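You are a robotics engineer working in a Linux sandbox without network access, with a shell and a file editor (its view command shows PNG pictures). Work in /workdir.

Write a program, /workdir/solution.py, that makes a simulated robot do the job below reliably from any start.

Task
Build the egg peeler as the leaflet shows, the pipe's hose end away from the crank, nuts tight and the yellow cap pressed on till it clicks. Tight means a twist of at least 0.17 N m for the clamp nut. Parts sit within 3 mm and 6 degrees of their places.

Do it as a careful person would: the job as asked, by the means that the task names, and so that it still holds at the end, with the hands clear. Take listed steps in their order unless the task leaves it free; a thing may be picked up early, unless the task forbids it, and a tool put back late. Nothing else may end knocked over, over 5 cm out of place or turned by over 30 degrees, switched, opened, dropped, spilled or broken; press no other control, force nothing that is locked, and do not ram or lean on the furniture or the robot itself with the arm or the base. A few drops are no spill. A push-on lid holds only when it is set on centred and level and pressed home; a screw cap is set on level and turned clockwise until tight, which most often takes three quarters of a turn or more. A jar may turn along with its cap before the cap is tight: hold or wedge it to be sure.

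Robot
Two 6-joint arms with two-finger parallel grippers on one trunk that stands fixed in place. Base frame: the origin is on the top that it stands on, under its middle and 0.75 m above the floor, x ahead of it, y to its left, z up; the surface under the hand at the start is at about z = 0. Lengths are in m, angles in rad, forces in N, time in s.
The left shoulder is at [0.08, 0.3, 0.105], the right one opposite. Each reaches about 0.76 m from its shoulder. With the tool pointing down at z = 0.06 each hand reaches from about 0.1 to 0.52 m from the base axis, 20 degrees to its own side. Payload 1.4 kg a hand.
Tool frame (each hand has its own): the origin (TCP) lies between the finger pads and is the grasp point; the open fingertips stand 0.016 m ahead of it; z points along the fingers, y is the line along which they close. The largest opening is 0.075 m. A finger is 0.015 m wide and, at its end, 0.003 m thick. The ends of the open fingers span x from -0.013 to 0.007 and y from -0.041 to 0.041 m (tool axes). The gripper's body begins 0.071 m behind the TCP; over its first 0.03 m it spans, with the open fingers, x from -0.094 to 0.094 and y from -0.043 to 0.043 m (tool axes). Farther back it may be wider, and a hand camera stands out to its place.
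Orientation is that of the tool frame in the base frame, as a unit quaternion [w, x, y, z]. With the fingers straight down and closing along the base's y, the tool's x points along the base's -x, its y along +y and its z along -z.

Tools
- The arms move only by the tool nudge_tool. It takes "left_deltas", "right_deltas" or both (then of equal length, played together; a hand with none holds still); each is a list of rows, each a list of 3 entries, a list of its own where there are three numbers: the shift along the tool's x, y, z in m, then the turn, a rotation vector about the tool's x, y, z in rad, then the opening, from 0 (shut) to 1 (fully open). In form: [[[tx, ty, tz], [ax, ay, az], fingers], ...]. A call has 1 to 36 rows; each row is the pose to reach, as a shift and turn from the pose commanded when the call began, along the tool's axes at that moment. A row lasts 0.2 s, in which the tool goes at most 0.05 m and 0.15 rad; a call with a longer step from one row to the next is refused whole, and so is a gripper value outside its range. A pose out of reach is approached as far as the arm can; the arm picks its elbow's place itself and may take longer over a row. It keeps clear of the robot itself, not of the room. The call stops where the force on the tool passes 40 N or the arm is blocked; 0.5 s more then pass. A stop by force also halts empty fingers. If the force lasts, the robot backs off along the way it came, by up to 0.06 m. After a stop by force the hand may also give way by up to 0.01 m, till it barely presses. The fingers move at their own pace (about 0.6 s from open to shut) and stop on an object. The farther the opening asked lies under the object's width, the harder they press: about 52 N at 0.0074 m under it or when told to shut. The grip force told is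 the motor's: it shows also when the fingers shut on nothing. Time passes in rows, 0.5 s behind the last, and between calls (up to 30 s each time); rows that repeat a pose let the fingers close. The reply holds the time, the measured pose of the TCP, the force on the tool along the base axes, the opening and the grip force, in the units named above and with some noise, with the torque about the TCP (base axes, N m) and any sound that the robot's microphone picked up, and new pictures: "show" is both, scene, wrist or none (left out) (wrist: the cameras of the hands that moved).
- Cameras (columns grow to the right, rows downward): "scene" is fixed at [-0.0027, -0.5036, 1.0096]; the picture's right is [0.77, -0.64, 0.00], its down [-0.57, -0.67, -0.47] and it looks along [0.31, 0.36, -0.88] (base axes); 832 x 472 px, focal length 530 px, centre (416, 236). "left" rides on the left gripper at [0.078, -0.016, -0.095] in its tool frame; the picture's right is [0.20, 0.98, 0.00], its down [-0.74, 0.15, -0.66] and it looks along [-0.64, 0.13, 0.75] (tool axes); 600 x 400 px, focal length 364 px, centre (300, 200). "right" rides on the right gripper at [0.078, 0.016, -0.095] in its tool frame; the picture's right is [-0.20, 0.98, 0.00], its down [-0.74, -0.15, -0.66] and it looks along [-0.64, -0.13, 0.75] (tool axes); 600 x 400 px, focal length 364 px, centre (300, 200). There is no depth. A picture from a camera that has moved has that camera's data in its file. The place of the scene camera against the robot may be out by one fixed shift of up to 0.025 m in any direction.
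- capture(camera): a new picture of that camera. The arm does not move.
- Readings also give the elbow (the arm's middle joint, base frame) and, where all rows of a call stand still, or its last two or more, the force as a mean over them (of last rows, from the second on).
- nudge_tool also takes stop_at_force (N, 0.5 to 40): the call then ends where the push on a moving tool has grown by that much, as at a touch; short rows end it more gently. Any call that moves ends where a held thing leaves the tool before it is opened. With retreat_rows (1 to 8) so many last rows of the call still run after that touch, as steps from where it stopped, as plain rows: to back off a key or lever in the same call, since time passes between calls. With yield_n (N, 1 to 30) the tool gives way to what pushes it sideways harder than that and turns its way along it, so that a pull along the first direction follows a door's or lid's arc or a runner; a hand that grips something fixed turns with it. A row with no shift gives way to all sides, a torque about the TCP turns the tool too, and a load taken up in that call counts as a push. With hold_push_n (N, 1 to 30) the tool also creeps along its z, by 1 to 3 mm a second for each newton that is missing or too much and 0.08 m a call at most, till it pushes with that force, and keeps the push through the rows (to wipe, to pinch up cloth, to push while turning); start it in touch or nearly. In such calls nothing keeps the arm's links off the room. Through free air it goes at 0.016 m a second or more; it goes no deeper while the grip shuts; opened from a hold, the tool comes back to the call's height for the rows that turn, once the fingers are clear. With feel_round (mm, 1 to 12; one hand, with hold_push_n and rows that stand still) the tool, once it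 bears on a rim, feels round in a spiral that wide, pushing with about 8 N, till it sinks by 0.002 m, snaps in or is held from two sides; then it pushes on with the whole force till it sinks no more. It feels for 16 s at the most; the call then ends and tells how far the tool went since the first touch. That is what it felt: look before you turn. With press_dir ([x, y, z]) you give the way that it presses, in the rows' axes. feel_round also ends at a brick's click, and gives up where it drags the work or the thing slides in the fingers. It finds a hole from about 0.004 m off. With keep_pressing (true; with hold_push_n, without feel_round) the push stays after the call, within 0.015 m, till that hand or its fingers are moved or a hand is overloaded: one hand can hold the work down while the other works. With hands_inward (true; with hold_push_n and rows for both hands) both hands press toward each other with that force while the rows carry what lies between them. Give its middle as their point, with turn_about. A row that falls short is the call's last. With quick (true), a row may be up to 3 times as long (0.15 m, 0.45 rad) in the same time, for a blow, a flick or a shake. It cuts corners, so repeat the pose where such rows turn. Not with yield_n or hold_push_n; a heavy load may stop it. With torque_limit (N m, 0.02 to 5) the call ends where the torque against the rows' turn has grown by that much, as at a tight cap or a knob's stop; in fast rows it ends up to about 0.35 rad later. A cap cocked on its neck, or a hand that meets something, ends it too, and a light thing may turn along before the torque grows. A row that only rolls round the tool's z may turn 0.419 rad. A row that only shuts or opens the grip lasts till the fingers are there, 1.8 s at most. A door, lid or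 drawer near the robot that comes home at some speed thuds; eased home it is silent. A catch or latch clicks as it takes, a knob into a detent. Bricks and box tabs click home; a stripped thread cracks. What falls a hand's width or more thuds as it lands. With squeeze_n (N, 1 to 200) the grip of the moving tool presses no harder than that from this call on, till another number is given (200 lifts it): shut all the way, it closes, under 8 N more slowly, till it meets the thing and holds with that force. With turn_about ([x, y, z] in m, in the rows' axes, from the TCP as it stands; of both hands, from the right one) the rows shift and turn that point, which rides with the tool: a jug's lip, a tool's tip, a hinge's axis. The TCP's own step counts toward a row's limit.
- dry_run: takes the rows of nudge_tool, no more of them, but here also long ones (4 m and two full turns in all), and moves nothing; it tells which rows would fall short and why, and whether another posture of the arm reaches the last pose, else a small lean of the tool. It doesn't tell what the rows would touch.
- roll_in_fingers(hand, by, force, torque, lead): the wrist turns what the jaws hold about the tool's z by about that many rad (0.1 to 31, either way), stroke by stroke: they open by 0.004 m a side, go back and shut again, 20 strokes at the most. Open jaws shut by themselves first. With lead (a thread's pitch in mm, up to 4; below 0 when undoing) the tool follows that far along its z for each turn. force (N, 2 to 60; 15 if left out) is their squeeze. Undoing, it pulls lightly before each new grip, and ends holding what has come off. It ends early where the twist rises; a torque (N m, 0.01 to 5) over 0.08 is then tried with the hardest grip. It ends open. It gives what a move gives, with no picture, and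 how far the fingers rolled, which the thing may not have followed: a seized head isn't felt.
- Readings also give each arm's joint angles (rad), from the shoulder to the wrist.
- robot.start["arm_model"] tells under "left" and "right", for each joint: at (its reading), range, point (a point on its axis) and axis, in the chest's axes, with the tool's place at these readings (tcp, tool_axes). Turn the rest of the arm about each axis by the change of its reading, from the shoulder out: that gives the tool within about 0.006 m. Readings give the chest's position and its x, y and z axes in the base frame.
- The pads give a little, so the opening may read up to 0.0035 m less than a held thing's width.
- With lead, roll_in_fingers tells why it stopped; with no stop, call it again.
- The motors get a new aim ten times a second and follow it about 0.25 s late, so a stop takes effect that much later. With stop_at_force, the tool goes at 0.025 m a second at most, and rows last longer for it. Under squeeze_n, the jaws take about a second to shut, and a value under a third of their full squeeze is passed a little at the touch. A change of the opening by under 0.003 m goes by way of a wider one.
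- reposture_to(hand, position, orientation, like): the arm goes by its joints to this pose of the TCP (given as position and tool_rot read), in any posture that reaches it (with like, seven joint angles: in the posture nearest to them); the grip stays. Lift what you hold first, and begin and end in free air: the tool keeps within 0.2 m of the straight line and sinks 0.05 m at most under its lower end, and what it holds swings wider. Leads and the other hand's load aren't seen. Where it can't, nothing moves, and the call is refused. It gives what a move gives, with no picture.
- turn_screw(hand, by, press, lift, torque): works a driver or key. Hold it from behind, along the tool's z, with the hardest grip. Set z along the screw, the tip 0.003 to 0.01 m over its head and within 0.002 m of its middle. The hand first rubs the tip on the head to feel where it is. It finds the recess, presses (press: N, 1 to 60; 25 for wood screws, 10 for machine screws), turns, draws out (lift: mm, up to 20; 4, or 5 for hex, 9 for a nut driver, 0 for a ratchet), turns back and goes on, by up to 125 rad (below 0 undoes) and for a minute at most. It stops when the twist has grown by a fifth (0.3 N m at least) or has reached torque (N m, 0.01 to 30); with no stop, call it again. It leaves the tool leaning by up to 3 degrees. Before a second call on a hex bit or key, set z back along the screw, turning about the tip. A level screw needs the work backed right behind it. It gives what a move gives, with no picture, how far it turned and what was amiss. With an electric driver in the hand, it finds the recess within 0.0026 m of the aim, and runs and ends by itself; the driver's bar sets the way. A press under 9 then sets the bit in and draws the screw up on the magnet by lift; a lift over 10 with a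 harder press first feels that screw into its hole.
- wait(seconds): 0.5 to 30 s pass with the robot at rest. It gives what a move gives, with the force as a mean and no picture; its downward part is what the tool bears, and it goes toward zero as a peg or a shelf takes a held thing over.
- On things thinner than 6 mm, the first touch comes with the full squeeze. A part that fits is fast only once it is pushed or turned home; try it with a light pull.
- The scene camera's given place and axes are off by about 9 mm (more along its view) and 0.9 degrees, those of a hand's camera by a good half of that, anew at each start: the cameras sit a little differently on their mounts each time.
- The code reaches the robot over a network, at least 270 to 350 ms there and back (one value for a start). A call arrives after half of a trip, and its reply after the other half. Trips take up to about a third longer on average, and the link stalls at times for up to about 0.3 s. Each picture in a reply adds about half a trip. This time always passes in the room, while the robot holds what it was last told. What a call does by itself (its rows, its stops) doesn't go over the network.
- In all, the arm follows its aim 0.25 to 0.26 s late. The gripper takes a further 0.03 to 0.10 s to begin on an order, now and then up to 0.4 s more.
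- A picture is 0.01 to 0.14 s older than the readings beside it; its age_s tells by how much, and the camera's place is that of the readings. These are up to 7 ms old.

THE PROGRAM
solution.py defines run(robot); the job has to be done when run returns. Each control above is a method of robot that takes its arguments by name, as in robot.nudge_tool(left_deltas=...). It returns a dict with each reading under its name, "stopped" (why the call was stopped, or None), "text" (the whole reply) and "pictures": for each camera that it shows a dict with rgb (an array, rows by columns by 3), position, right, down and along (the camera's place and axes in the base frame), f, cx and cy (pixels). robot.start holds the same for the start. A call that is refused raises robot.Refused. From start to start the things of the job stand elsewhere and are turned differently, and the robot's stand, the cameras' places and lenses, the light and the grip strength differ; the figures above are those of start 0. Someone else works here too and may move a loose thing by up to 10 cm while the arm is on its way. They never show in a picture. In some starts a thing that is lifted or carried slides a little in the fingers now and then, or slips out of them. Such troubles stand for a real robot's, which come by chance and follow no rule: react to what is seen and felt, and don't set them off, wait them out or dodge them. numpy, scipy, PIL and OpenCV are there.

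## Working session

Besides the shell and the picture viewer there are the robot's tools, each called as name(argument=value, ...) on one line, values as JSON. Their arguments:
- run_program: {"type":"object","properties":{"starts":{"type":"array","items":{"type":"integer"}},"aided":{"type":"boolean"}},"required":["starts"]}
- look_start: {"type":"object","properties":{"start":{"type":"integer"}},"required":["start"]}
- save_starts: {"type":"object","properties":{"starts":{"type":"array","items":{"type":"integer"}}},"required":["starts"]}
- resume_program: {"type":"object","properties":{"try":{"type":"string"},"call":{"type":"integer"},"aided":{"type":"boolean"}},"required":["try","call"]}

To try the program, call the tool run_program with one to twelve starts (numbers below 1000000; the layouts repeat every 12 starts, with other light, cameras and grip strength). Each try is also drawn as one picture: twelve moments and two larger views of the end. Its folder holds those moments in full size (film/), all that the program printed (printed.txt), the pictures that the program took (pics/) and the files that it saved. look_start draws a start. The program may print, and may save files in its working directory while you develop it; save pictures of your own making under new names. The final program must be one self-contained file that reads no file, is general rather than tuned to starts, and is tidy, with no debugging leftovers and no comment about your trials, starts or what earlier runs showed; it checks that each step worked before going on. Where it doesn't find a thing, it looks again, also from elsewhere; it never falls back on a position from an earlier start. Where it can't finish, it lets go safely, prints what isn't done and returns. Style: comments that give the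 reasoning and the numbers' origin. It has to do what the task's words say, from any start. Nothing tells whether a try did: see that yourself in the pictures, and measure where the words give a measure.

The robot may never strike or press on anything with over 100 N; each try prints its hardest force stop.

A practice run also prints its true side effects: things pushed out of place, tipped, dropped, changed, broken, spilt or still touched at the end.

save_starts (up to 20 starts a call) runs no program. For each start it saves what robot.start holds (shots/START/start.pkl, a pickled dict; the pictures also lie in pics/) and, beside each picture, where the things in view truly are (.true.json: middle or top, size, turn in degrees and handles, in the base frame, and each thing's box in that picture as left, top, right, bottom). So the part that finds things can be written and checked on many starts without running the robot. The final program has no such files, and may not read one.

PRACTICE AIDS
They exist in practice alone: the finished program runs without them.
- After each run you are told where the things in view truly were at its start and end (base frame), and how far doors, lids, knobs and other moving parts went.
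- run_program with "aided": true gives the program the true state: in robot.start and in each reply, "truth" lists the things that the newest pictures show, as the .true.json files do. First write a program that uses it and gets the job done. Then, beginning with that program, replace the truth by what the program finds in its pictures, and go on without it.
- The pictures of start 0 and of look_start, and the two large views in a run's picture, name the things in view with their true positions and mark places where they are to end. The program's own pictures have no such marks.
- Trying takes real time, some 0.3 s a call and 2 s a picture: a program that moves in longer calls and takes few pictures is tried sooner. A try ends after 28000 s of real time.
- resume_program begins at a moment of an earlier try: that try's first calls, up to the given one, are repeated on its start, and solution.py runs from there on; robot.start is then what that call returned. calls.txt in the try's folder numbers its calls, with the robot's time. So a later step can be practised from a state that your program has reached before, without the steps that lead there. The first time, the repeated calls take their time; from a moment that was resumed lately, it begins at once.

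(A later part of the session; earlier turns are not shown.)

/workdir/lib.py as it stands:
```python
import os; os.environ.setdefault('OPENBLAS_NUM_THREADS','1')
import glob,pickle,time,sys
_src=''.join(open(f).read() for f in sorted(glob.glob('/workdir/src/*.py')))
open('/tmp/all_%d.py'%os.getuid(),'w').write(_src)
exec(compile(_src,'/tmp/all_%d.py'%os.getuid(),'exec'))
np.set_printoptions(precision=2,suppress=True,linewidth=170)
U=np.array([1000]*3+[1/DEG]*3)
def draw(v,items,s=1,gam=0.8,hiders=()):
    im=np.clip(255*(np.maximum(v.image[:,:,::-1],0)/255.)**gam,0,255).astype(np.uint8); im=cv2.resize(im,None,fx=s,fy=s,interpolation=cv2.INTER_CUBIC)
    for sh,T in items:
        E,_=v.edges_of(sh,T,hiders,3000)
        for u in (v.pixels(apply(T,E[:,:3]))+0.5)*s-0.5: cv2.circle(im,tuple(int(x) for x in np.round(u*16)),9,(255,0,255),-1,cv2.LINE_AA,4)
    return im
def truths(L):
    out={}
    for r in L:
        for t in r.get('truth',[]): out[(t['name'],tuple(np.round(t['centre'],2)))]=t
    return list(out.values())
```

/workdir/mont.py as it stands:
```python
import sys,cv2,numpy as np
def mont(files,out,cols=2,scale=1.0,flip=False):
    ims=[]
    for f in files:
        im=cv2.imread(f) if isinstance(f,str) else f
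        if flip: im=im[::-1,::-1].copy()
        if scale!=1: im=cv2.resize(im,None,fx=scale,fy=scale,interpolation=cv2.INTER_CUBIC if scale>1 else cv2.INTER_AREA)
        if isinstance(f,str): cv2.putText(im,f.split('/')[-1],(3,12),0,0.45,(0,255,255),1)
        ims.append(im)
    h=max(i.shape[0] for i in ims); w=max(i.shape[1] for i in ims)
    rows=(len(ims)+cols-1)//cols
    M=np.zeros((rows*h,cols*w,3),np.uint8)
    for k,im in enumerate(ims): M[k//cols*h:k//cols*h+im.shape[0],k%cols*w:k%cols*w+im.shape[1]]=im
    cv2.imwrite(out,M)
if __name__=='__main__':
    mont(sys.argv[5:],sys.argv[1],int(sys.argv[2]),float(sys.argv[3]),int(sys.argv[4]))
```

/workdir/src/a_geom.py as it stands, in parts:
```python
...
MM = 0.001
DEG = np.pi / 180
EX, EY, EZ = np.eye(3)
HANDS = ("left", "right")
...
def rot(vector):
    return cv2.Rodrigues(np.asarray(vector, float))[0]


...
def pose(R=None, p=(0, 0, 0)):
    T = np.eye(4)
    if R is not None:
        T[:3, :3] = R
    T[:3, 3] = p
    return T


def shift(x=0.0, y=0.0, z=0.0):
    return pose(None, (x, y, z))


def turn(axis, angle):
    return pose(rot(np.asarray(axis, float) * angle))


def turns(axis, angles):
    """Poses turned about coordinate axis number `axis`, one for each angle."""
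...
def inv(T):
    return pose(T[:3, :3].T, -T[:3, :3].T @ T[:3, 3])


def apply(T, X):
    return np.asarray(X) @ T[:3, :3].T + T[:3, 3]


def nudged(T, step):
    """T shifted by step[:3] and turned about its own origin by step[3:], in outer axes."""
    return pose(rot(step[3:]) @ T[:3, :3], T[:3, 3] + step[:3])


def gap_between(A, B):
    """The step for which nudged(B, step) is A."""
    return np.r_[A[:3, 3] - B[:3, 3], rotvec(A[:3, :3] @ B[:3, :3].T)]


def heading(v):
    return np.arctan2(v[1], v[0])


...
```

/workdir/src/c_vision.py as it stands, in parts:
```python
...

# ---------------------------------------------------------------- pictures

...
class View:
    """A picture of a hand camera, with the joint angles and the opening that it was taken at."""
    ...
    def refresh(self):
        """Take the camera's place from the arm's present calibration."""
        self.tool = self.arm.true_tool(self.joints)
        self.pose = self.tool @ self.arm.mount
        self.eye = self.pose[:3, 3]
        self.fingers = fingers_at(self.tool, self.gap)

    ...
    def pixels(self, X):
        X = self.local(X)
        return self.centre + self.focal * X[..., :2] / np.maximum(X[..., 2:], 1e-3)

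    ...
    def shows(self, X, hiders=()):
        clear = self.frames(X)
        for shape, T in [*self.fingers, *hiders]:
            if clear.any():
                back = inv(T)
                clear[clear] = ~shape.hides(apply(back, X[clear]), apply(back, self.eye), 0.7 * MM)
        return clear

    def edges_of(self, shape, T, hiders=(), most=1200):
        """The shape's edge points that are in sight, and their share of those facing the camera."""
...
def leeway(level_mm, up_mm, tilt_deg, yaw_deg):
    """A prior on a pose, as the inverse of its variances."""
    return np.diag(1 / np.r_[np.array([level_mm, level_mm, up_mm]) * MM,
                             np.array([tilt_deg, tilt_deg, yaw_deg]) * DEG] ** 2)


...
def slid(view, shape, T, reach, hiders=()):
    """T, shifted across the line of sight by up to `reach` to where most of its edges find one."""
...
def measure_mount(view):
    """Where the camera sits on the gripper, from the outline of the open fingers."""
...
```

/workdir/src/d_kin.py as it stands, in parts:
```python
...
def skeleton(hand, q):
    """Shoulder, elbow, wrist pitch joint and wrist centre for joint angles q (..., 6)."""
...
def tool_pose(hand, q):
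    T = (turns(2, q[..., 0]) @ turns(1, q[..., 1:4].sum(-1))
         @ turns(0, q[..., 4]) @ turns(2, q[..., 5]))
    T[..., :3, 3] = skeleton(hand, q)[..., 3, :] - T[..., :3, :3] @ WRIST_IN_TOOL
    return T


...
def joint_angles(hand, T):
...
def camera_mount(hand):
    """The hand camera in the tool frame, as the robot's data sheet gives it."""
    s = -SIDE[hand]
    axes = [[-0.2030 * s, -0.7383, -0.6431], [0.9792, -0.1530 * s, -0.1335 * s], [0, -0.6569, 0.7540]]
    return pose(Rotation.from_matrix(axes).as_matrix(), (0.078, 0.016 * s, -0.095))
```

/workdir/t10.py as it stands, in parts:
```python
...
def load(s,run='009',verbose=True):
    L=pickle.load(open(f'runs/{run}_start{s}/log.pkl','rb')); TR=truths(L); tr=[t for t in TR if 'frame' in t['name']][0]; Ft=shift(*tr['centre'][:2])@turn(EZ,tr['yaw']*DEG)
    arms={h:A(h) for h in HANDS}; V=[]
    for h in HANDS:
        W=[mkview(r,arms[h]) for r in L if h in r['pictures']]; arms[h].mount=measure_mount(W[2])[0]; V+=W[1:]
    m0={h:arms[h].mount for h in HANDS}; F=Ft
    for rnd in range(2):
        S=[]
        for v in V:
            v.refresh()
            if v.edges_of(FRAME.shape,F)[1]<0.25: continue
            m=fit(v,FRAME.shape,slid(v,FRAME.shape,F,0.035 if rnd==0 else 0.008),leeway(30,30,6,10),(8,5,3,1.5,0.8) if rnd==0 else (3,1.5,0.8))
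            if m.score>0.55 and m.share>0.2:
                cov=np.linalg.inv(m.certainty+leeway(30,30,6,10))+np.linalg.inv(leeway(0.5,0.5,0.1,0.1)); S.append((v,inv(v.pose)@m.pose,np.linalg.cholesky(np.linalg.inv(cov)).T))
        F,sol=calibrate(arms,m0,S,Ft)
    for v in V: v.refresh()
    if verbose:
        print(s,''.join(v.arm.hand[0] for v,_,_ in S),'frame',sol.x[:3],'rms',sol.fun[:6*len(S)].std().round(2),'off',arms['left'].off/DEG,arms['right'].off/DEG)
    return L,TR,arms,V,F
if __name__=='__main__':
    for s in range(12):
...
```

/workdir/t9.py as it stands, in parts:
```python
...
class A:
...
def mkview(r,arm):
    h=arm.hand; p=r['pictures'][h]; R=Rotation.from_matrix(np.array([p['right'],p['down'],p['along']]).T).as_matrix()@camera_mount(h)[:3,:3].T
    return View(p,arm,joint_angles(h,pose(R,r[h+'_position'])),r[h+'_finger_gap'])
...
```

```bash
cd /workdir; cat > t11.py <<'E'
from t10 import *
D={}
for s in (4,10,5):
    L,TR,arms,V,F=load(s,'010'); tr=[t for t in TR if 'frame' in t['name']][0]; Ft=shift(*tr['centre'][:2])@turn(EZ,tr['yaw']*DEG); S=[]; prev={}
    for v in V:
        m=fit(v,FRAME.shape,slid(v,FRAME.shape,F,0.012),leeway(30,30,6,10),(4,2.5,1.5,0.8)); h=v.arm.hand
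        d=np.sign(v.joints-prev.get(h,v.joints)); prev[h]=v.joints
        if m.score>0.55: S.append((h,v.joints,inv(v.pose)@m.pose,np.linalg.inv(m.certainty),d))
    D[s]=(S,Ft,{h:measure_mount(mkview(L[3],A(h)))[0] for h in HANDS})
pickle.dump(D,open('cal3.pkl','wb'))
E
python t11.py; cat > t12.py <<'E'
from lib import *
D=pickle.load(open('cal3.pkl','rb'))
def torques(h,q):
    P=skeleton(h,q); T=tool_pose(h,q); G=apply(T,[-.04,0,-.11]); e=np.array([np.cos(q[0]),np.sin(q[0]),0]); ax=np.cross(EZ,e)
    ms=[((P[0]+P[1])/2,1.0),((P[1]+P[2])/2,1.0),(P[3],0.6),(G,0.9)]
    t=[sum(m*((X-P[j])@e) for X,m in ms[j:]) for j in range(3)]
    a5=(turns(2,q[0])@turns(1,q[1:4].sum()))[:3,0]; mom=np.cross(G-P[3],-EZ*0.9)
    return np.array([0,*t,mom@a5,mom@T[:3,2]])*9.8
def run(s,use,show=False):
    S,Ft,m0=D[s]; TQ=[torques(h,q) for h,q,*_ in S]
    Ws=[np.linalg.cholesky(np.linalg.inv(c+np.linalg.inv(leeway(.3,.3,.05,.05)))).T for _,_,_,c,_ in S]
    def errs(x):
        F=nudged(Ft,np.r_[x[:2]*MM,0,0,0,x[2]*DEG]); out=[]
        for (h,q,seen,c,d),tq in zip(S,TQ):
            y=x[3+26*HANDS.index(h):][:26]; sn=seen.copy(); sn[:3,3]*=1+y[24]/100*('scale' in use); sn[2,3]*=1+y[25]/100*('f' in use)
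            qq=q+DEG*(y[:6]+y[12:18]*tq*('sag' in use)+y[18:24]*d*('play' in use)+y[18:24]*np.tanh(tq/0.3)*('gplay' in use))
            out.append(gap_between(tool_pose(h,qq)@nudged(m0[h],y[6:12]/U)@sn,F))
        return np.array(out)
    sig=np.r_[50,50,50,np.tile([2,2,2,2,2,4,1,1,1,.3,.3,.3]+[1]*6+[.5]*6+[2,2],2)]
    sol=least_squares(lambda x:np.r_[np.concatenate([W@e for W,e in zip(Ws,errs(x))]),x/sig],np.zeros(55),loss='soft_l1',f_scale=2)
    print(s,use,'cost',round(sol.cost),'frame',sol.x[:3],'res',(errs(sol.x)*U).std(0))
    if show:
        for i in (0,1): y=sol.x[3+26*i:][:26]; print('    ',y[:6],y[6:12],y[12:18],y[18:24],y[24:])
for s in D:
    for use in ([],['sag'],['play'],['gplay','sag'],['scale','f'],['sag','play','scale','f']): run(s,use,len(use)==4 or use==['sag'])
E
python t12.py
```

```text
4 llllllllllllllrrrrrrrrrrrrrr frame [ -3.24 -18.15  -2.36] rms 1.9 off [-2.73  0.24 -0.63 -2.23  0.12 -0.65] [-2.82 -0.31  1.48  3.39  1.33 -2.51]
10 llllllllllllllrrrrrrrrrrrrrr frame [-4.03  2.42  0.21] rms 1.3 off [ 0.71 -0.07  0.51  1.93 -0.33  1.25] [-0.6   0.04  0.51  0.23 -3.19 -3.33]
5 llllllllllllllrrrrrrrrrrrrrr frame [9.02 2.17 1.1 ] rms 1.57 off [ 1.38  0.26  0.   -0.23  0.85 -3.02] [ 1.46  0.09 -0.18 -2.97  2.03  0.47]
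4 [] cost 361 frame [ -4.06 -17.77  -2.39] res [0.93 1.17 0.72 0.43 0.28 0.26]
4 ['sag'] cost 333 frame [ -3.   -16.32  -2.17] res [0.89 1.22 0.68 0.4  0.25 0.23]
     [-2.52 -0.05 -0.98 -2.21  0.19 -0.65] [-0.47 -0.25 -0.21 -0.05  0.21  0.06] [-0.    0.03  0.06  0.31  0.46 -0.46] [ 0. -0. -0. -0. -0.  0.] [ 0. -0.]
     [-2.64  0.09  0.84  3.45  1.31 -2.47] [-1.8   0.27  2.24  0.13 -0.04 -0.1 ] [-0.   -0.03  0.03  0.25 -0.07 -1.78] [0. 0. 0. 0. 0. 0.] [0. 0.]
4 ['play'] cost 295 frame [ -2.62 -16.96  -2.27] res [0.77 0.81 0.71 0.41 0.29 0.23]
4 ['gplay', 'sag'] cost 322 frame [ -2.84 -16.22  -2.16] res [0.85 1.19 0.68 0.38 0.26 0.22]
4 ['scale', 'f'] cost 332 frame [ -3.44 -18.13  -2.38] res [0.79 1.15 0.76 0.41 0.28 0.24]
4 ['sag', 'play', 'scale', 'f'] cost 232 frame [ -0.56 -16.32  -2.08] res [0.66 0.83 0.71 0.3  0.34 0.14]
     [-2.38  0.35 -2.33 -1.91  0.17 -0.78] [ 0.48 -0.44 -0.78 -0.07  0.18  0.07] [-0.    0.02  0.19  0.2   0.69  0.1 ] [-0.1  -0.09  0.01 -0.02  0.    0.19] [ 0.79 -0.21]
     [-2.89  0.76 -0.18  4.39  1.26 -2.62] [ 0.74  0.58  1.83  0.19 -0.17 -0.1 ] [-0.   -0.08 -0.01  0.22  0.31 -2.23] [-0.17  0.28  0.26  0.09 -0.02 -0.18] [ 1.26 -0.05]
10 [] cost 202 frame [-4.48  2.42  0.17] res [0.64 0.7  0.47 0.19 0.26 0.12]
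10 ['sag'] cost 183 frame [-4.45  2.8   0.18] res [0.46 0.74 0.46 0.18 0.26 0.12]
     [ 0.75 -0.17  1.07  1.79 -0.29  1.33] [-1.09 -0.24 -0.   -0.14  0.36  0.08] [-0.    0.02 -0.09  0.25 -0.03  0.03] [-0.  0.  0.  0. -0. -0.] [0. 0.]
     [-0.54 -0.    0.41  0.32 -3.25 -3.22] [-1.24  0.18  1.56  0.17 -0.03 -0.08] [-0.    0.   -0.03  0.36  0.39  0.03] [0. 0. 0. 0. 0. 0.] [0. 0.]
10 ['play'] cost 182 frame [-3.94  2.01  0.1 ] res [0.59 0.67 0.41 0.18 0.28 0.09]
10 ['gplay', 'sag'] cost 172 frame [-4.37  2.58  0.2 ] res [0.4  0.71 0.46 0.17 0.25 0.12]
10 ['scale', 'f'] cost 193 frame [-4.04  2.46  0.18] res [0.64 0.65 0.39 0.19 0.26 0.12]
10 ['sag', 'play', 'scale', 'f'] cost 158 frame [-3.81  2.51  0.14] res [0.39 0.68 0.41 0.17 0.28 0.08]
     [ 0.79  0.01  0.74  1.92 -0.22  1.26] [-0.74 -0.32  0.04 -0.17  0.38  0.09] [ 0.    0.02 -0.08  0.28  0.2   0.12] [-0.1  -0.02 -0.02  0.    0.01  0.19] [ 0.25 -0.06]
     [-0.67  0.03 -0.02  0.49 -3.27 -3.34] [ 0.4   0.42 -0.09  0.17 -0.02 -0.09] [-0.    0.02  0.01  0.38  0.57  0.18] [-0.05 -0.01  0.01  0.   -0.02  0.07] [0.19 0.62]
5 [] cost 266 frame [8.5  2.35 1.16] res [0.78 0.91 0.7  0.14 0.33 0.17]
5 ['sag'] cost 242 frame [8.11 1.5  1.06] res [0.61 0.9  0.64 0.18 0.32 0.16]
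     [ 1.28  0.22 -0.   -0.28  0.91 -3.09] [-1.18 -0.35 -1.06 -0.1   0.02  0.08] [ 0.    0.03 -0.    0.12 -0.07 -0.3 ] [-0.  0. -0. -0. -0.  0.] [0. 0.]
     [ 1.35 -0.6   0.07 -2.98  1.87  0.38] [-0.09  0.19 -0.62  0.28 -0.03 -0.04] [ 0.    0.1  -0.02  0.35  0.44  0.07] [0. 0. 0. 0. 0. 0.] [0. 0.]
5 ['play'] cost 232 frame [9.53 1.43 1.16] res [0.67 0.98 0.57 0.15 0.33 0.18]
5 ['gplay', 'sag'] cost 230 frame [8.47 0.87 0.98] res [0.59 0.89 0.6  0.18 0.31 0.16]
5 ['scale', 'f'] cost 261 frame [8.81 3.   1.2 ] res [0.73 0.88 0.73 0.14 0.33 0.16]
5 ['sag', 'play', 'scale', 'f'] cost 211 frame [8.88 2.05 1.18] res [0.56 0.85 0.57 0.17 0.34 0.16]
     [ 1.4  -0.    0.74 -0.3   0.92 -2.97] [-1.   -0.11 -1.64 -0.07  0.03  0.03] [-0.    0.07 -0.12  0.11  0.15 -0.19] [ 0.06 -0.1   0.03 -0.03  0.12 -0.03] [ 0.41 -0.2 ]
     [ 1.32 -0.17 -0.53 -2.69  1.85  0.22] [ 1.18  0.49 -1.4   0.29 -0.03 -0.06] [0.   0.03 0.02 0.2  0.81 0.2 ] [-0.01  0.08 -0.01 -0.06  0.11  0.05] [0.2  0.46]
```

```bash
cd /workdir; cat > t13.py <<'E'
exec(open('t12.py').read().split('def run')[0])
def run(s,use,show=False):
    S,Ft,m0=D[s]; TQ=[torques(h,q) for h,q,*_ in S]
    Ws=[np.linalg.cholesky(np.linalg.inv(c+np.linalg.inv(leeway(.3,.3,.05,.05)))).T for _,_,_,c,_ in S]
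    def errs(x):
        out=[]
        for (h,q,seen,c,d),tq in zip(S,TQ):
            y=x[32*HANDS.index(h):][:32]
            qq=q+DEG*(y[:6]+y[12:18]*tq*('sag' in use)+y[18:24]*d*('play' in use))
            b=y[24:30]/U*[1,1,'z' in use,'tilt' in use,'tilt' in use,0]; B=shift(*BASE[h])@nudged(np.eye(4),b)@shift(*-BASE[h])
            out.append(gap_between(B@tool_pose(h,qq)@nudged(m0[h],y[6:12]/U)@seen,Ft))
        return np.array(out)
    sig=np.r_[np.tile([3,2,2,2,2,4,2,2,2,.3,.3,.3]+[1]*6+[.5]*6+[20,20,10,2,2,1,1,1],2)]
    sol=least_squares(lambda x:np.r_[np.concatenate([W@e for W,e in zip(Ws,errs(x))]),x/sig],np.zeros(64),loss='soft_l1',f_scale=2)
    print(s,use,'cost',round(sol.cost),'res',(errs(sol.x)*U).std(0))
    if show:
        for i in (0,1): y=sol.x[32*i:][:32]; print('    ',y[:6],y[6:12],y[12:18],y[18:24],y[24:29])
for s in D:
    for use in ([],['z','tilt'],['z','tilt','sag','play']): run(s,use,len(use)!=2)
E
python t13.py
```

```text
4 [] cost 301 res [0.83 1.24 0.92 0.25 0.28 0.2 ]
     [-0.14  0.   -0.15 -2.31  0.15 -0.43] [ 0.26 -0.68 -3.12 -0.12  0.1   0.03] [-0.  0. -0.  0. -0.  0.] [ 0. -0.  0.  0.  0.  0.] [-7.87  0.77  0.    0.    0.  ]
     [-0.79 -0.42  1.74  3.48  1.36 -2.84] [-0.61  0.44 -0.89  0.17 -0.18 -0.04] [ 0.  0.  0. -0.  0. -0.] [0. 0. 0. 0. 0. 0.] [15.71  9.47  0.    0.    0.  ]
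4 ['z', 'tilt'] cost 157 res [0.73 0.86 0.56 0.12 0.22 0.14]
4 ['z', 'tilt', 'sag', 'play'] cost 66 res [0.43 0.5  0.34 0.12 0.16 0.07]
     [-0.27  0.13 -0.61 -2.5   0.42 -0.74] [ 0.35 -0.2  -1.43  0.03  0.16  0.  ] [-0.    0.07  0.09  0.19  1.1   1.54] [-0.09 -0.01 -0.04 -0.04  0.01  0.03] [-6.25  3.07 -0.47  0.2  -0.96]
     [-0.38  0.36 -0.01  4.81  1.   -2.04] [ 0.49  0.11 -0.44 -0.03 -0.26 -0.01] [0.   0.06 0.   0.33 1.16 0.13] [-0.12 -0.02  0.06  0.06  0.   -0.05] [20.64  6.87 -9.18 -0.21 -1.64]
10 [] cost 199 res [0.64 0.71 0.49 0.18 0.26 0.12]
     [ 0.55 -0.06  0.55  1.96 -0.3   1.35] [-1.08 -0.42 -0.19 -0.14  0.36  0.04] [ 0. -0. -0.  0. -0.  0.] [0. 0. 0. 0. 0. 0.] [ 5.42 -2.19  0.    0.    0.  ]
     [-0.8   0.01  0.62  0.2  -3.24 -3.33] [-1.11  0.31 -0.23  0.19 -0.05 -0.04] [ 0.  0.  0. -0. -0.  0.] [ 0. -0.  0. -0.  0. -0.] [ 3.62 -1.07  0.    0.    0.  ]
10 ['z', 'tilt'] cost 86 res [0.43 0.52 0.41 0.12 0.21 0.11]
10 ['z', 'tilt', 'sag', 'play'] cost 44 res [0.27 0.37 0.38 0.1  0.15 0.06]
     [ 0.41  0.21 -0.55  2.38 -0.14  1.06] [-0.68 -0.03 -0.23 -0.05  0.4   0.01] [-0.    0.06  0.11  0.17  0.89  0.6 ] [-0.11 -0.01  0.01  0.01 -0.03  0.15] [ 7.87 -2.32 -3.94 -0.14 -0.9 ]
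     [-0.58 -0.13 -0.43  0.52 -3.4  -2.82] [ 0.01 -0.03 -0.1   0.03 -0.14 -0.01] [0.   0.1  0.12 0.21 0.78 0.4 ] [-0.09 -0.04  0.    0.03 -0.06 -0.12] [ 6.77 -2.36 -2.47 -0.41 -0.92]
5 [] cost 262 res [0.77 0.9  0.65 0.14 0.34 0.17]
     [ 0.15  0.41 -0.08 -0.2   0.91 -3.11] [-1.2  -0.74 -1.37 -0.11  0.05  0.03] [ 0. -0. -0. -0.  0.  0.] [ 0.  0. -0.  0.  0.  0.] [-2.19  3.89  0.    0.    0.  ]
     [ 0.4   0.19 -0.22 -2.98  2.    0.49] [-0.01  0.56 -1.44  0.31 -0.06 -0.02] [ 0. -0.  0.  0.  0.  0.] [-0.  0.  0.  0.  0.  0.] [-14.4    2.96   0.     0.     0.  ]
5 ['z', 'tilt'] cost 134 res [0.62 0.77 0.41 0.11 0.25 0.14]
5 ['z', 'tilt', 'sag', 'play'] cost 72 res [0.42 0.5  0.4  0.11 0.18 0.08]
     [-0.08  0.59  0.4  -0.44  1.19 -3.59] [ 0.01 -0.2  -1.24  0.01 -0.02 -0.01] [-0.    0.07 -0.03  0.21  1.15  0.65] [-0.08 -0.04 -0.01 -0.03  0.01  0.02] [ 2.2   4.79 -2.35  0.09 -1.55]
     [ 0.44  0.26 -0.72 -2.82  1.86  0.51] [ 0.2   0.08 -0.15  0.18 -0.03  0.  ] [0.   0.1  0.12 0.22 1.42 0.47] [-0.07 -0.01 -0.05 -0.03 -0.04  0.04] [-11.03   4.19  -1.94   0.44  -1.21]
```

```bash
cd /workdir; cat > t14.py <<'E'
exec(open('t12.py').read().split('def run')[0])
KEYS=[(s,h) for s in D for h in HANDS]
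data=[(KEYS.index((s,h)),h,q,seen,np.linalg.cholesky(np.linalg.inv(c+np.linalg.inv(leeway(.3,.3,.05,.05)))).T,d,torques(h,q),D[s][1],D[s][2][h],list(D).index(s)) for s in D for h,q,seen,c,d in D[s][0]]
def run(use):
    def errs(x):
        out=[]; g=x[:24]
        for k,h,q,seen,W,d,tq,Ft,m0,si in data:
            y=x[33+18*k:][:18]; f=x[24+3*si:][:3]
            qq=q+DEG*(y[:6]+g[:6]*tq+g[6:12]*d*('play' in use)); T=tool_pose(h,qq)
            t=(g[12:14]*[SIDE[h],1]+y[15:17]*('own' in use))*DEG; R=np.r_[t,0]
            if 'base' in use: T=shift(*BASE[h])@pose(rot(R))@shift(*-BASE[h])@T
            if 'tcp' in use: T=nudged(T,np.r_[0,0,0,R])
            T=shift(*y[12:15]*MM)@T; sn=seen.copy(); sn[:3,3]*=1+g[14]/100
            out.append(gap_between(T@nudged(m0,y[6:12]/U)@shift(*g[18:21]*MM)@sn,nudged(Ft,np.r_[f[:2]*MM,g[15]*MM*0,0,0,f[2]*DEG])))
        return np.array(out)
    sig=np.r_[[2]*6,[.5]*6,2,2,2,[2]*9,[.3]*9,np.tile([1,1,1,3,2,3,.7,.7,.7,.25,.25,.25,20,20,10,.5,.5,1],6)]
    sol=least_squares(lambda x:np.r_[np.concatenate([dd[4]@e for dd,e in zip(data,errs(x))]),x/sig],np.zeros(len(sig)),loss='soft_l1',f_scale=2,max_nfev=8)
    print(use,'cost',round(sol.cost),'res',(errs(sol.x)*U).std(0),sol.x[:21])
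    return sol.x[33:].reshape(6,18)
for use in (['play'],['play','base'],['play','tcp'],['base'],['play','base','own']): Y=run(use)
print(Y)
for (s,h),y in zip(KEYS,Y):
    for q in ([0,.45,1.31,1.4,0,0],):
        q=np.array(q); print((tool_pose(h,q+y[:6]*DEG)-tool_pose(h,q))[:3,3]*1000+y[12:15])
E
python t14.py
```

```text
['play'] cost 2521 res [2.01 3.07 2.26 0.49 0.54 0.27] [ 0.    0.01  0.03  0.14 -0.01 -0.01 -0.06  0.06  0.01 -0.02 -0.05 -0.35  0.    0.    0.1  -0.   -0.    0.   -0.28  0.26  0.2 ]
['play', 'base'] cost 3829 res [3.03 3.43 3.51 0.64 0.72 0.44] [ 0.    0.02  0.07 -0.07  0.1   0.   -0.02  0.06  0.01 -0.02 -0.03 -0.58  0.18 -0.43 -0.14  0.   -0.   -0.   -0.05  0.09  0.04]
['play', 'tcp'] cost 3921 res [2.74 4.76 3.44 0.51 0.72 0.38] [ 0.   -0.    0.08 -0.12 -0.03  0.    0.    0.16  0.02 -0.01  0.02 -0.58  0.33 -0.45 -0.39  0.   -0.    0.   -0.05  0.18  0.01]
['base'] cost 2189 res [2.01 3.11 2.   0.39 0.45 0.23] [ 0.    0.04  0.08  0.1   0.2   0.04  0.   -0.    0.    0.    0.   -0.    0.19 -0.63  0.03  0.    0.   -0.   -0.46  0.19  0.09]
['play', 'base', 'own'] cost 3864 res [3.13 3.58 3.8  0.61 0.64 0.43] [ 0.    0.02  0.07 -0.08  0.12  0.   -0.01  0.08  0.01 -0.   -0.04 -0.56  0.2  -0.41 -0.08  0.   -0.    0.    0.01  0.09  0.05]
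[[-0.52 -0.47 -0.71 -1.02  0.22  0.15 -0.02 -0.01 -0.05 -0.26 -0.06  0.17 -0.07 -0.01 -0.05 -0.13 -0.22  0.  ]
 [-0.86  0.75  1.05  0.93  1.15 -0.63  0.01 -0.02  0.06 -0.07  0.04 -0.56  0.17 -0.15 -0.04 -0.62  0.39  0.  ]
 [ 0.31  0.33  0.42  0.66 -0.48  0.72  0.06  0.05  0.01 -0.08  0.27  0.56  0.15  0.11  0.03  0.08  0.02 -0.  ]
 [ 0.37  0.1   0.    0.13 -1.64 -0.81 -0.03  0.02  0.04 -0.15 -0.36 -0.83  0.09 -0.01  0.02  0.16 -0.07  0.  ]
 [ 0.28 -0.05  0.06  0.09  0.66 -1.13 -0.06 -0.06 -0.07  0.16 -0.29 -0.97 -0.11 -0.01 -0.   -0.39 -0.1   0.  ]
 [ 0.12 -0.55 -0.77 -1.    0.41  0.48 -0.06  0.01 -0.02  0.18 -0.06  0.42 -0.12  0.09 -0.04 -0.2  -0.42  0.  ]]
[ 6.89 -3.66  4.37]
[-7.92 -8.95 -6.9 ]
[-4.26  3.85 -2.66]
[-0.48  6.33 -0.36]
[-0.75 -1.15  0.13]
[ 6.97 -0.01  5.1 ]
```

```bash
cd /workdir; python - <<'E'
s=open('t14.py').read()
s=s.replace("sol=least_squares(lambda x:np.r_[np.concatenate([dd[4]@e for dd,e in zip(data,errs(x))]),x/sig],np.zeros(len(sig)),loss='soft_l1',f_scale=2,max_nfev=8)",
"sol=gn(lambda x:np.r_[np.concatenate([dd[4]@e for dd,e in zip(data,errs(x))]),x/sig],np.zeros(len(sig)))")
s=s.replace("def run(use):","""def gn(f,x):
    for it in range(6):
        r=f(x)
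        if it<3: J=np.array([(f(x+0.01*e)-r)/0.01 for e in np.eye(len(x))]).T
        w=1/np.sqrt(1+(r/2)**2) if it else np.ones(len(r)); x=x-np.linalg.solve((J.T*w)@J,(J.T*w)@r)
    class S: pass
    S.x=x; S.cost=(4*(np.sqrt(1+(f(x)/2)**2)-1)).sum(); return S
def run(use):""")
open('t14.py','w').write(s)
E
python t14.py
```

```text
['play'] cost 654 res [0.58 0.86 0.64 0.22 0.32 0.13] [ 0.    0.03 -0.03  0.26  0.49 -1.6  -0.07 -0.01  0.   -0.01  0.03 -0.05  0.    0.    0.27  0.    0.    0.   -0.1   0.73 -0.56]
['play', 'base'] cost 282 res [0.49 0.53 0.47 0.17 0.22 0.09] [ 0.    0.08  0.07  0.24  1.15  2.74 -0.09 -0.02 -0.01 -0.   -0.01 -0.03  0.02 -1.17 -0.04  0.    0.    0.   -0.02  0.37 -0.52]
['play', 'tcp'] cost 390 res [0.59 0.65 0.78 0.16 0.26 0.1 ] [ 0.    0.03 -0.05  0.23  1.06  2.11 -0.07 -0.02  0.    0.01  0.01 -0.01  0.11 -0.97  0.09  0.    0.    0.   -0.04  0.9  -0.92]
['base'] cost 339 res [0.55 0.61 0.49 0.16 0.21 0.12] [ 0.    0.08  0.05  0.22  0.94  3.49  0.    0.    0.    0.    0.    0.    0.09 -1.13  0.05  0.    0.    0.   -0.01  0.62 -1.  ]
['play', 'base', 'own'] cost 204 res [0.41 0.49 0.42 0.11 0.16 0.08] [ 0.    0.08  0.07  0.24  1.18  2.73 -0.09 -0.02 -0.01 -0.   -0.01 -0.02  0.02 -1.2  -0.03  0.    0.    0.   -0.03  0.3  -0.53]
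[[ -0.24   0.06  -0.25  -2.65   0.35  -0.63   0.26  -0.1   -0.53   0.02   0.14   0.01  -6.4    2.23   0.26   0.06   0.22   0.  ]
 [ -0.33   0.12   0.11   4.59   0.99  -2.04   0.42   0.04  -0.36  -0.04  -0.27  -0.01  21.82   7.23  -8.22  -0.19  -0.51   0.  ]
 [  0.43   0.04  -0.23   2.4   -0.12   1.26  -0.54   0.13   0.12  -0.03   0.38  -0.01   8.6   -3.15  -4.26  -0.2    0.23   0.  ]
 [ -0.55  -0.02  -0.29   0.67  -3.37  -2.9   -0.19  -0.05   0.4    0.03  -0.11  -0.01   7.35  -1.86  -3.38  -0.3    0.19   0.  ]
 [ -0.07   0.61  -0.25  -0.34   1.18  -3.5   -0.11  -0.01  -0.11   0.02  -0.04  -0.01   2.15   4.78  -2.6    0.04  -0.38   0.  ]
 [  0.36   0.35  -0.34  -3.05   1.88   0.51   0.14   0.13   0.39   0.22  -0.07  -0.03 -12.04   4.27  -1.13   0.41   0.11   0.  ]]
[ 5.71 -0.71 -1.11]
[ 2.43  0.95 -4.54]
[-0.47  0.61 -1.42]
[ 5.78  2.48 -1.51]
[ 4.76 -1.77 -5.34]
[ 2.18  1.42 -4.07]
```

```bash
cd /workdir
cat > src/e_arm.py <<'E'


# ---------------------------------------------------------------- one arm and its calibration

def sag(hand, q):
    """How far the joints give under the arm's weight, unseen by the motors. The masses (kg) are
    estimates; the give (degrees per N m) was fitted to camera measurements along with them."""
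    shoulder, elbow, pitch, wrist = np.moveaxis(skeleton(hand, q), -2, 0)
    T = tool_pose(hand, q)
    gripper = T[..., :3, 3] + T[..., :3, :3] @ np.array([-0.04, 0, -0.11])
    masses = [((shoulder + elbow) / 2, 1.0), ((elbow + pitch) / 2, 1.0), (wrist, 0.6), (gripper, 0.9)]
    outward = turns(2, q[..., 0])[..., :3, 0]
    moments = [sum(mass * ((X - joint) * outward).sum(-1) for X, mass in masses[k:])
               for k, joint in enumerate((shoulder, elbow, pitch))]
    twist = np.cross(gripper - wrist, -0.9 * EZ)
    yaw_axis = (turns(2, q[..., 0]) @ turns(1, q[..., 1:4].sum(-1)))[..., :3, 0]
    moments += [(twist * yaw_axis).sum(-1), (twist * T[..., :3, 2]).sum(-1)]
    return np.stack([0 * moments[0], *moments], -1) * 9.8 * DEG * np.array([0, 0.08, 0.07, 0.24, 1.18, 2.7])


# What is calibrated for each arm, and how much it is expected to be off: the zeros of the six
# joints, the camera's mount (shift and turn), and the shift and tilt of the arm's foot.
ERROR_SPREAD = np.r_[np.array([0.5, 0.4, 0.4, 3, 2.2, 3]) * DEG, [0.5 * MM] * 3, [0.25 * DEG] * 3,
                     [2.5 * MM] * 3, [0.35 * DEG] * 2]
FOOT_TILT = np.array([0, -1.2 * DEG])  # the part of that tilt which every calibration finds


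class Arm:
    """The state of one arm. `joints` and `aim` are in the motors' terms, which are some degrees
    off; `true_tool` and `joints_for` translate between those and true poses."""

    def __init__(self, hand, start):
        self.hand = hand
        self.read(start)
        self.aim = self.reading
        self.first_joints = self.joints
        self.measured_mount = camera_mount(hand)
        self.set_errors(np.zeros(len(ERROR_SPREAD)))
        self.opening = 1.0
        self.load = None  # the thing in the fingers
        self.hold = None  # its pose in the tool frame

    def read(self, reply):
        w, x, y, z = reply[self.hand + "_tool_rot"]
        R = Rotation.from_quat([x, y, z, w]).as_matrix()
        picture = reply.get("pictures", {}).get(self.hand)
        if picture is not None:  # the camera's axes are told with one more digit than the tool's
            axes = np.transpose([picture["right"], picture["down"], picture["along"]])
            R = Rotation.from_matrix(axes).as_matrix() @ camera_mount(self.hand)[:3, :3].T
        self.reading = pose(R, reply[self.hand + "_position"])
        self.joints = joint_angles(self.hand, self.reading)
        self.gap = reply[self.hand + "_finger_gap"]
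        self.force = np.array(reply[self.hand + "_contact_force"])
        self.torque = np.array(reply[self.hand + "_wrist_torque"])

    def set_errors(self, errors):
        self.errors = errors
        errors = errors * ERROR_SPREAD
        self.zeros = errors[:6]
        self.mount = nudged(self.measured_mount, errors[6:12])
        self.foot = pose(rot(np.r_[FOOT_TILT + errors[15:], 0]))
        # The readings are true, within millimetres, for the TCP in its starting posture.
        off = tool_pose(self.hand, self.first_joints) - self.true_tool(self.first_joints)
        self.foot[:3, 3] = off[:3, 3] + errors[12:15]

    def true_tool(self, q):
        return self.foot @ tool_pose(self.hand, q + self.zeros + sag(self.hand, q))

    def joints_for(self, T):
        q = joint_angles(self.hand, inv(self.foot) @ T) - self.zeros
        return q - sag(self.hand, q)

    @property
    def tool(self):
        return self.true_tool(self.joints)


Sighting = namedtuple("Sighting", "arm joints seen weight place")


def sighting(view, match, place):
    """The frame as one picture shows it. `place` numbers the places at which it has stood."""
    # 0.4 mm and 0.12 degrees are what the model of the arm leaves unexplained.
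    variance = np.linalg.inv(match.certainty + leeway(30, 30, 6, 10)) \
        + np.linalg.inv(leeway(0.4, 0.4, 0.12, 0.12))
    weight = np.linalg.cholesky(np.linalg.inv(variance)).T
    return Sighting(view.arm, view.joints, inv(view.pose) @ match.pose, weight, place)


def calibrate(arm, sightings):
    """Find the arm's errors with which all its sightings agree on where the frame stood, flat on
    the table. Weights fall with the residual, so that a wrong sighting does little harm."""
    sightings = [s for s in sightings if s.arm is arm]
    if not sightings:
        return
    joints, seen, weights = (np.array([getattr(s, name) for s in sightings])
                             for name in ("joints", "seen", "weight"))
    _, first, place = np.unique([s.place for s in sightings], return_index=True, return_inverse=True)
    n = len(ERROR_SPREAD)

    def residuals(x):
        arm.set_errors(x[:n])
        found = arm.true_tool(joints) @ arm.mount @ seen
        stood = x[n:].reshape(-1, 3)[place] * [MM, MM, DEG]
        turned = Rotation.from_matrix(found[:, :3, :3] @ turns(2, -stood[:, 2])[:, :3, :3]).as_rotvec()
        off = np.c_[found[:, :2, 3] - stood[:, :2], found[:, 2, 3], turned]
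        return np.r_[(weights @ off[..., None]).ravel(), x[:n]]

    found = (arm.true_tool(joints) @ arm.mount @ seen)[first]
    x = np.r_[arm.errors, np.ravel([(*T[:2, 3] / MM, heading(T[:, 0]) / DEG) for T in found])]
    for round_ in range(6):
        r = residuals(x)
        if round_ < 2:
            J = np.transpose([(residuals(x + 0.01 * e) - r) / 0.01 for e in np.eye(len(x))])
        worst = np.linalg.norm(r[:-n].reshape(-1, 6), axis=1)
        w = np.r_[np.repeat(1 / (1 + (worst / 5) ** 2 * (round_ > 0)), 6), np.ones(n)]
        x = x - np.linalg.solve((J.T * w) @ J, (J.T * w) @ r)
    arm.set_errors(x[:n])
E
sed -i '/^from scipy.optimize import least_squares/d' src/a_geom.py
cat > t15.py <<'E'
from lib import *
def load(s,run='009',verbose=False):
    L=pickle.load(open(f'runs/{run}_start{s}/log.pkl','rb')); TR=truths(L); tr=[t for t in TR if 'frame' in t['name']][0]; Ft=shift(*tr['centre'][:2])@turn(EZ,tr['yaw']*DEG)
    arms={h:Arm(h,L[0]) for h in HANDS}; V=[]
    cache=f'runs/{run}_start{s}/cal2.pkl'; C=pickle.load(open(cache,'rb')) if os.path.exists(cache) else {}
    for h,arm in arms.items():
        W=[]
        for r in L[1:]:
            if h in r['pictures']: arm.read(r); W.append(View(r['pictures'][h],arm,arm.joints,arm.gap))
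        V+=W
        if h in C: arm.measured_mount=C[h][0]; arm.set_errors(C[h][1])
        else:
            arm.measured_mount=measure_mount(W[1])[0]; arm.set_errors(arm.errors); F=Ft
            for rnd in range(2):
                S=[]; M=[]
                for v in W:
                    v.refresh()
                    if v.edges_of(FRAME.shape,F)[1]<0.25: continue
                    m=fit(v,FRAME.shape,slid(v,FRAME.shape,F,0.035 if rnd==0 else 0.008),leeway(30,30,6,10),(8,5,3,1.5,0.8) if rnd==0 else (3,1.5,0.8))
                    if m.score>0.55 and m.share>0.2: S.append(sighting(v,m,0))
                calibrate(arm,S)
            C[h]=(arm.measured_mount,arm.errors)
            if verbose and S:
                G=np.array([gap_between(arm.true_tool(x.joints)@arm.mount@x.seen,Ft)*U for x in S]); print(s,h,len(S),G.mean(0),G.std(0),arm.zeros/DEG)
        for v in W: v.refresh()
    pickle.dump(C,open(cache,'wb'))
    return L,TR,arms,V,Ft
if __name__=='__main__':
    for s in (4,10,5): load(s,'010',True)
    for s in range(12): load(s,'009',True)
E
python t15.py
```

```text
4 left 14 [-0.86  0.45 -0.02  0.01 -0.    0.28] [0.57 0.53 0.3  0.1  0.17 0.13] [ 0.01 -0.07  0.   -2.75  0.32 -0.66]
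4 right 14 [ 0.75 -1.2  -0.06  0.03  0.02  0.33] [0.67 0.81 0.49 0.13 0.13 0.16] [-0.01  0.02  0.28  4.47  1.   -1.97]
10 left 14 [ 1.6  -0.21  0.02  0.03  0.   -0.36] [0.48 0.32 0.36 0.14 0.13 0.11] [ 0.01 -0.07  0.05  2.26 -0.15  1.13]
10 right 14 [-4.83 -4.06  0.12 -0.02 -0.01  0.52] [0.32 0.35 0.5  0.07 0.15 0.08] [ 0.01 -0.11 -0.01  0.48 -3.37 -2.92]
5 left 14 [ 0.54  1.77 -0.03 -0.    0.02  0.09] [0.45 0.6  0.36 0.12 0.12 0.1 ] [-0.    0.41 -0.05 -0.38  1.13 -3.54]
5 right 14 [ 3.31 -0.4   0.05 -0.02 -0.   -0.5 ] [0.49 0.59 0.5  0.1  0.2  0.11] [-0.02  0.12 -0.28 -3.    1.86  0.59]
0 left 3 [1.14 0.91 0.06 0.02 0.03 0.09] [0.3  0.05 0.28 0.14 0.07 0.09] [ 0.01  0.35  0.25 -0.61  0.11 -0.81]
0 right 2 [ 0.27 -0.88 -0.1   0.08 -0.02 -0.03] [0.03 0.11 0.06 0.01 0.13 0.15] [ 0.    0.19  0.05  2.8  -0.46 -1.08]
1 left 3 [-2.93  2.58  0.02  0.05  0.04 -0.75] [0.29 0.2  0.32 0.18 0.12 0.1 ] [0.01 0.17 0.2  2.   2.49 0.69]
1 right 3 [-1.96 -0.71  0.01  0.09  0.09  0.52] [0.14 0.28 0.39 0.2  0.11 0.11] [ 0.01  0.24  0.09  0.17 -1.81 -4.76]
2 left 4 [ 1.48 -0.2   1.15 -0.29  0.    0.12] [0.65 0.62 1.69 0.8  0.15 0.22] [ 0.03 -0.06  0.21  4.89  1.18  1.41]
2 right 2 [-0.65  0.29  0.11  0.15  0.03  0.26] [0.07 0.07 0.07 0.15 0.13 0.13] [ 0.    0.03 -0.01 -0.09  0.55 -3.35]
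3 left 2 [ 0.33  1.37  0.    0.08  0.05 -0.15] [0.13 0.15 0.08 0.11 0.02 0.03] [ 0.   -0.07 -0.06 -3.74  0.21 -2.3 ]
3 right 4 [-1.21 -2.19 -0.04  0.02  0.04  0.06] [0.2  0.35 0.41 0.03 0.16 0.1 ] [ 0.01  0.32  0.22  0.97 -2.84  2.38]
4 left 3 [-0.83  1.61  0.07 -0.02 -0.02  0.18] [0.53 0.13 0.3  0.19 0.15 0.18] [ 0.01  0.1   0.15 -2.53  0.16 -0.42]
4 right 3 [ 0.2  -1.14 -0.03 -0.06  0.11  0.54] [0.29 0.53 0.45 0.08 0.23 0.19] [ 0.    0.21  0.3   4.7   1.21 -2.21]
5 left 3 [-0.09  1.79  0.06  0.06  0.06 -0.13] [0.39 0.1  0.35 0.17 0.07 0.1 ] [ 0.01  0.21  0.24 -0.41  0.99 -3.37]
5 right 3 [ 3.1  -0.65  0.03 -0.08  0.02 -0.44] [0.42 0.15 0.14 0.23 0.12 0.09] [-0.02  0.07  0.19 -3.13  1.96  0.49]
6 left 1 [ 8.79  1.32  0.05 -0.05  0.    1.23] [0. 0. 0. 0. 0. 0.] [-0.    0.03  0.04  2.36 -1.58  1.52]
6 right 4 [-2.46 14.67  0.13  0.14  0.2   0.61] [0.57 0.66 0.07 0.58 0.39 0.2 ] [ 0.01 -0.49  0.25 -4.02 -2.73 -2.82]
7 left 5 [ 0.6   0.26  0.22  0.07 -0.13 -0.08] [0.45 0.21 0.6  0.16 0.18 0.16] [ 0.02 -0.08  0.04  0.56 -0.13  1.84]
8 left 5 [ 1.15  0.35  0.2  -0.01  0.01  0.34] [0.2  0.26 0.25 0.12 0.07 0.14] [ 0.01 -0.09  0.21  3.22 -0.35  1.32]
9 left 4 [ 1.44  1.34 -0.11  0.07  0.02  0.34] [0.18 0.14 0.37 0.19 0.16 0.1 ] [ 0.01  0.42  0.21  2.36 -0.13 -2.53]
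9 right 2 [ 0.59 -2.49  0.02  0.06 -0.04  0.3 ] [0.03 0.12 0.16 0.07 0.02 0.06] [ 0.   -0.02 -0.1  -2.19 -1.26  1.51]
10 left 3 [ 0.96  0.12  0.1   0.08  0.02 -0.41] [0.15 0.12 0.09 0.25 0.11 0.01] [0.01 0.19 0.13 2.13 0.04 1.1 ]
10 right 3 [-4.96 -3.6   0.11  0.07 -0.02  0.59] [0.08 0.29 0.23 0.2  0.02 0.05] [ 0.    0.02  0.03  0.51 -3.22 -2.95]
11 left 5 [-0.93  1.03  0.1   0.02 -0.09 -0.5 ] [0.25 0.49 0.4  0.14 0.21 0.12] [ 0.02 -0.09  0.15 -1.87  1.97  3.6 ]
11 right 1 [-1.82 -0.44 -0.51  0.18 -0.19  0.09] [0. 0. 0. 0. 0. 0.] [-0.    0.13  0.   -0.37 -1.86  0.51]
```

```bash
cd /workdir; python - <<'E'
s=open('src/e_arm.py').read()
a=s.index('def calibrate(')
s=s[:a]+'''def calibrate(arms, sightings):
    """Find the arms' errors with which all sightings agree on where the frame stood, flat on the
    table. Weights fall with the residual, so that a wrong sighting does little harm."""
    joints, seen, weights = (np.array([getattr(s, name) for s in sightings])
                             for name in ("joints", "seen", "weight"))
    _, first, place = np.unique([s.place for s in sightings], return_index=True, return_inverse=True)
    n = len(ERROR_SPREAD) * len(arms)

    def frame_poses(x):
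        found = np.zeros_like(seen)
        for arm, errors in zip(arms, np.split(x[:n], len(arms))):
            arm.set_errors(errors)
            own = np.array([s.arm is arm for s in sightings])
            found[own] = arm.true_tool(joints[own]) @ arm.mount @ seen[own]
        return found

    def residuals(x):
        found, stood = frame_poses(x), x[n:].reshape(-1, 3)[place] * [MM, MM, DEG]
        turned = Rotation.from_matrix(found[:, :3, :3] @ turns(2, -stood[:, 2])[:, :3, :3]).as_rotvec()
        off = np.c_[found[:, :2, 3] - stood[:, :2], found[:, 2, 3], turned]
        return np.r_[(weights @ off[..., None]).ravel(), x[:n]]

    x = np.concatenate([arm.errors for arm in arms])
    x = np.r_[x, np.ravel([(*T[:2, 3] / MM, heading(T[:, 0]) / DEG) for T in frame_poses(x)[first]])]
    for round_ in range(7):
        r = residuals(x)
        if round_ < 2:
            J = np.transpose([(residuals(x + 0.01 * e) - r) / 0.01 for e in np.eye(len(x))])
        worst = np.linalg.norm(r[:-n].reshape(-1, 6), axis=1)
        w = np.r_[np.repeat(1 / (1 + (worst / 4) ** 2 * (round_ > 0)), 6), np.ones(n)]
        x = x - np.linalg.solve((J.T * w) @ J, (J.T * w) @ r)
    frame_poses(x)
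'''
open('src/e_arm.py','w').write(s)
s=open('t15.py').read().replace('calibrate(arm,S)','S and calibrate([arm],S)'); open('t15.py','w').write(s)
E
cat > t16.py <<'E'
from t15 import *
from mont import mont
def mosaic(V,x0,x1,y0,y1,z,res=0.0008):
    xs=np.arange(x1,x0,-res); ys=np.arange(y1,y0,-res); X=np.stack([*np.meshgrid(xs,ys,indexing='ij'),np.full((len(xs),len(ys)),z)],-1)
    out=np.zeros(X.shape,np.float32); best=np.full(X.shape[:2],9.)
    for v in V:
        uv=np.float32(v.pixels(X)); im=cv2.remap(v.image,uv[...,0],uv[...,1],cv2.INTER_LINEAR)
        c=X[::4,::4]; ok=cv2.erode(np.uint8(v.shows(c.reshape(-1,3)).reshape(c.shape[:2])),np.ones((5,5),np.uint8)).repeat(4,0).repeat(4,1)[:len(xs),:len(ys)]>0
        d=np.linalg.norm((X-v.eye)[...,:2],axis=2); m=ok&(d<best); out[m]=im[m]; best[m]=d[m]
    out=np.uint8(np.clip(255*(out[...,::-1]/255)**0.7,0,255)).copy()
    for x in np.arange(np.ceil(x0*20),x1*20)/20: r=int((x1-x)/res); cv2.line(out,(0,r),(12,r),(0,255,255)); cv2.putText(out,f'{x*1000:.0f}',(14,r+4),0,.4,(0,255,255))
    for y in np.arange(np.ceil(y0*20),y1*20)/20: c=int((y1-y)/res); cv2.line(out,(c,0),(c,12),(0,255,255)); cv2.putText(out,f'{y*1000:.0f}',(c-12,24),0,.4,(0,255,255))
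    return out
if __name__=='__main__':
    L,TR,arms,V,F=load(5); cv2.imwrite('v/a.png',mosaic(V,-0.08,0.68,-0.62,0.62,0.008))
E
python t16.py
```

```text
(no output)
```

View /workdir/v/a.png

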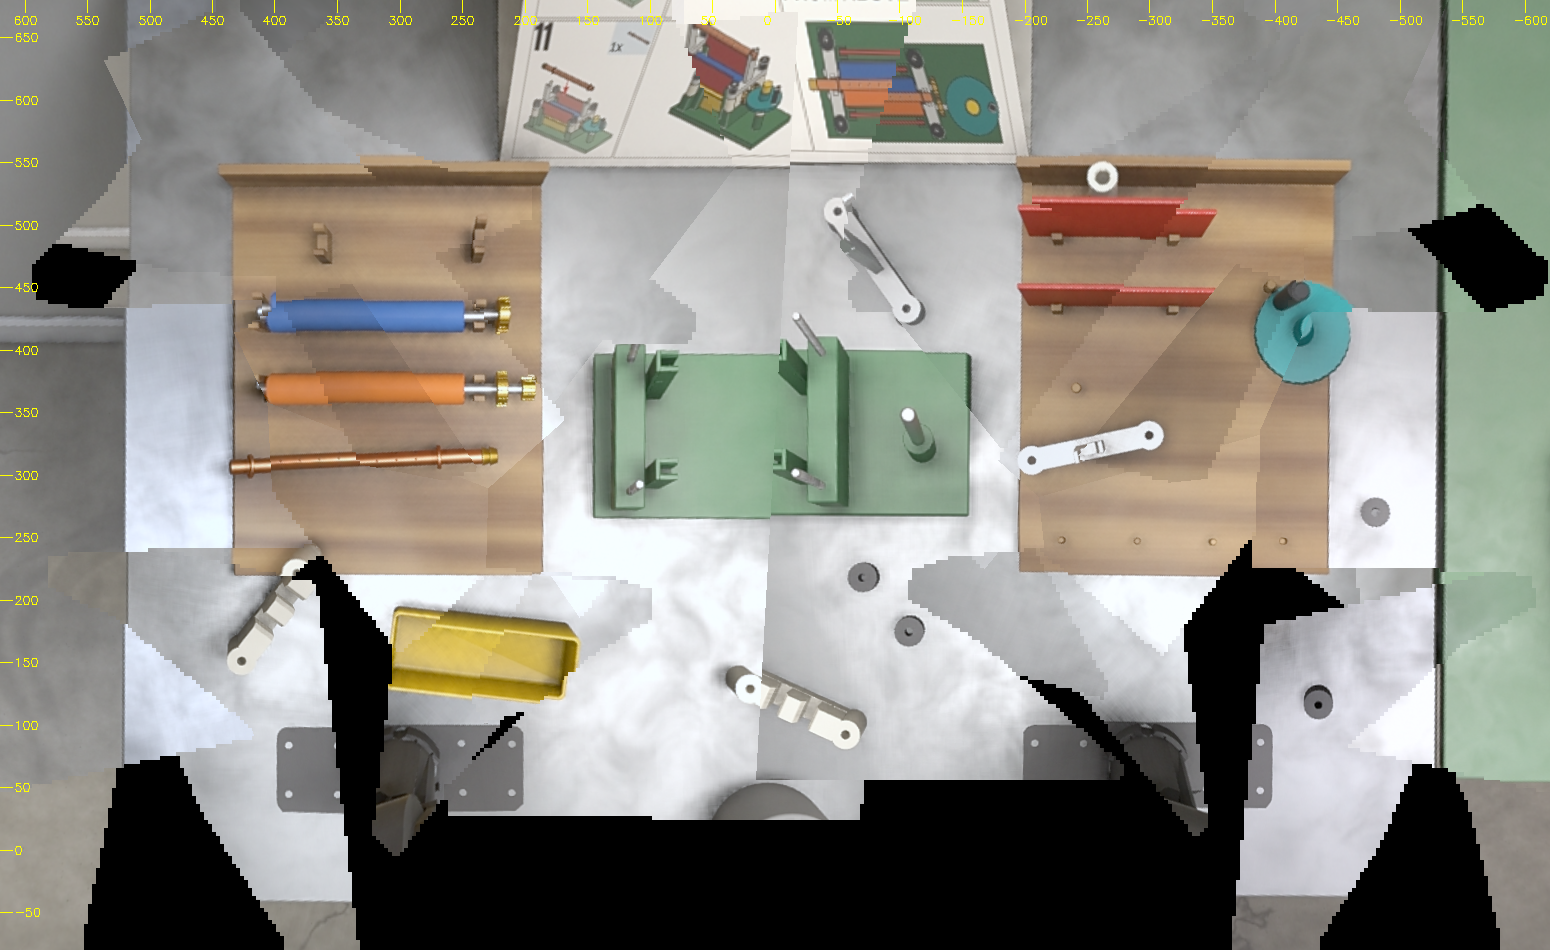

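```bash
cd /workdir; cat > t17.py <<'E'
from t16 import *
ims=[]
for s,y0 in ((7,-0.22),(10,-0.32),(4,-0.32)):
    L,TR,arms,V,F=load(s); ims.append(mosaic([v for v in V if v.arm.hand=='right'],0.21,0.56,y0-0.14,y0+0.14,0.008,0.0006))
L,TR,arms,V,F=load(10); ims.append(mosaic(V,0.21,0.56,0.17,0.45,0.008,0.0006))
mont(ims,'v/a.png',4,1,0)
E
python t17.py
```

```text
(no output)
```

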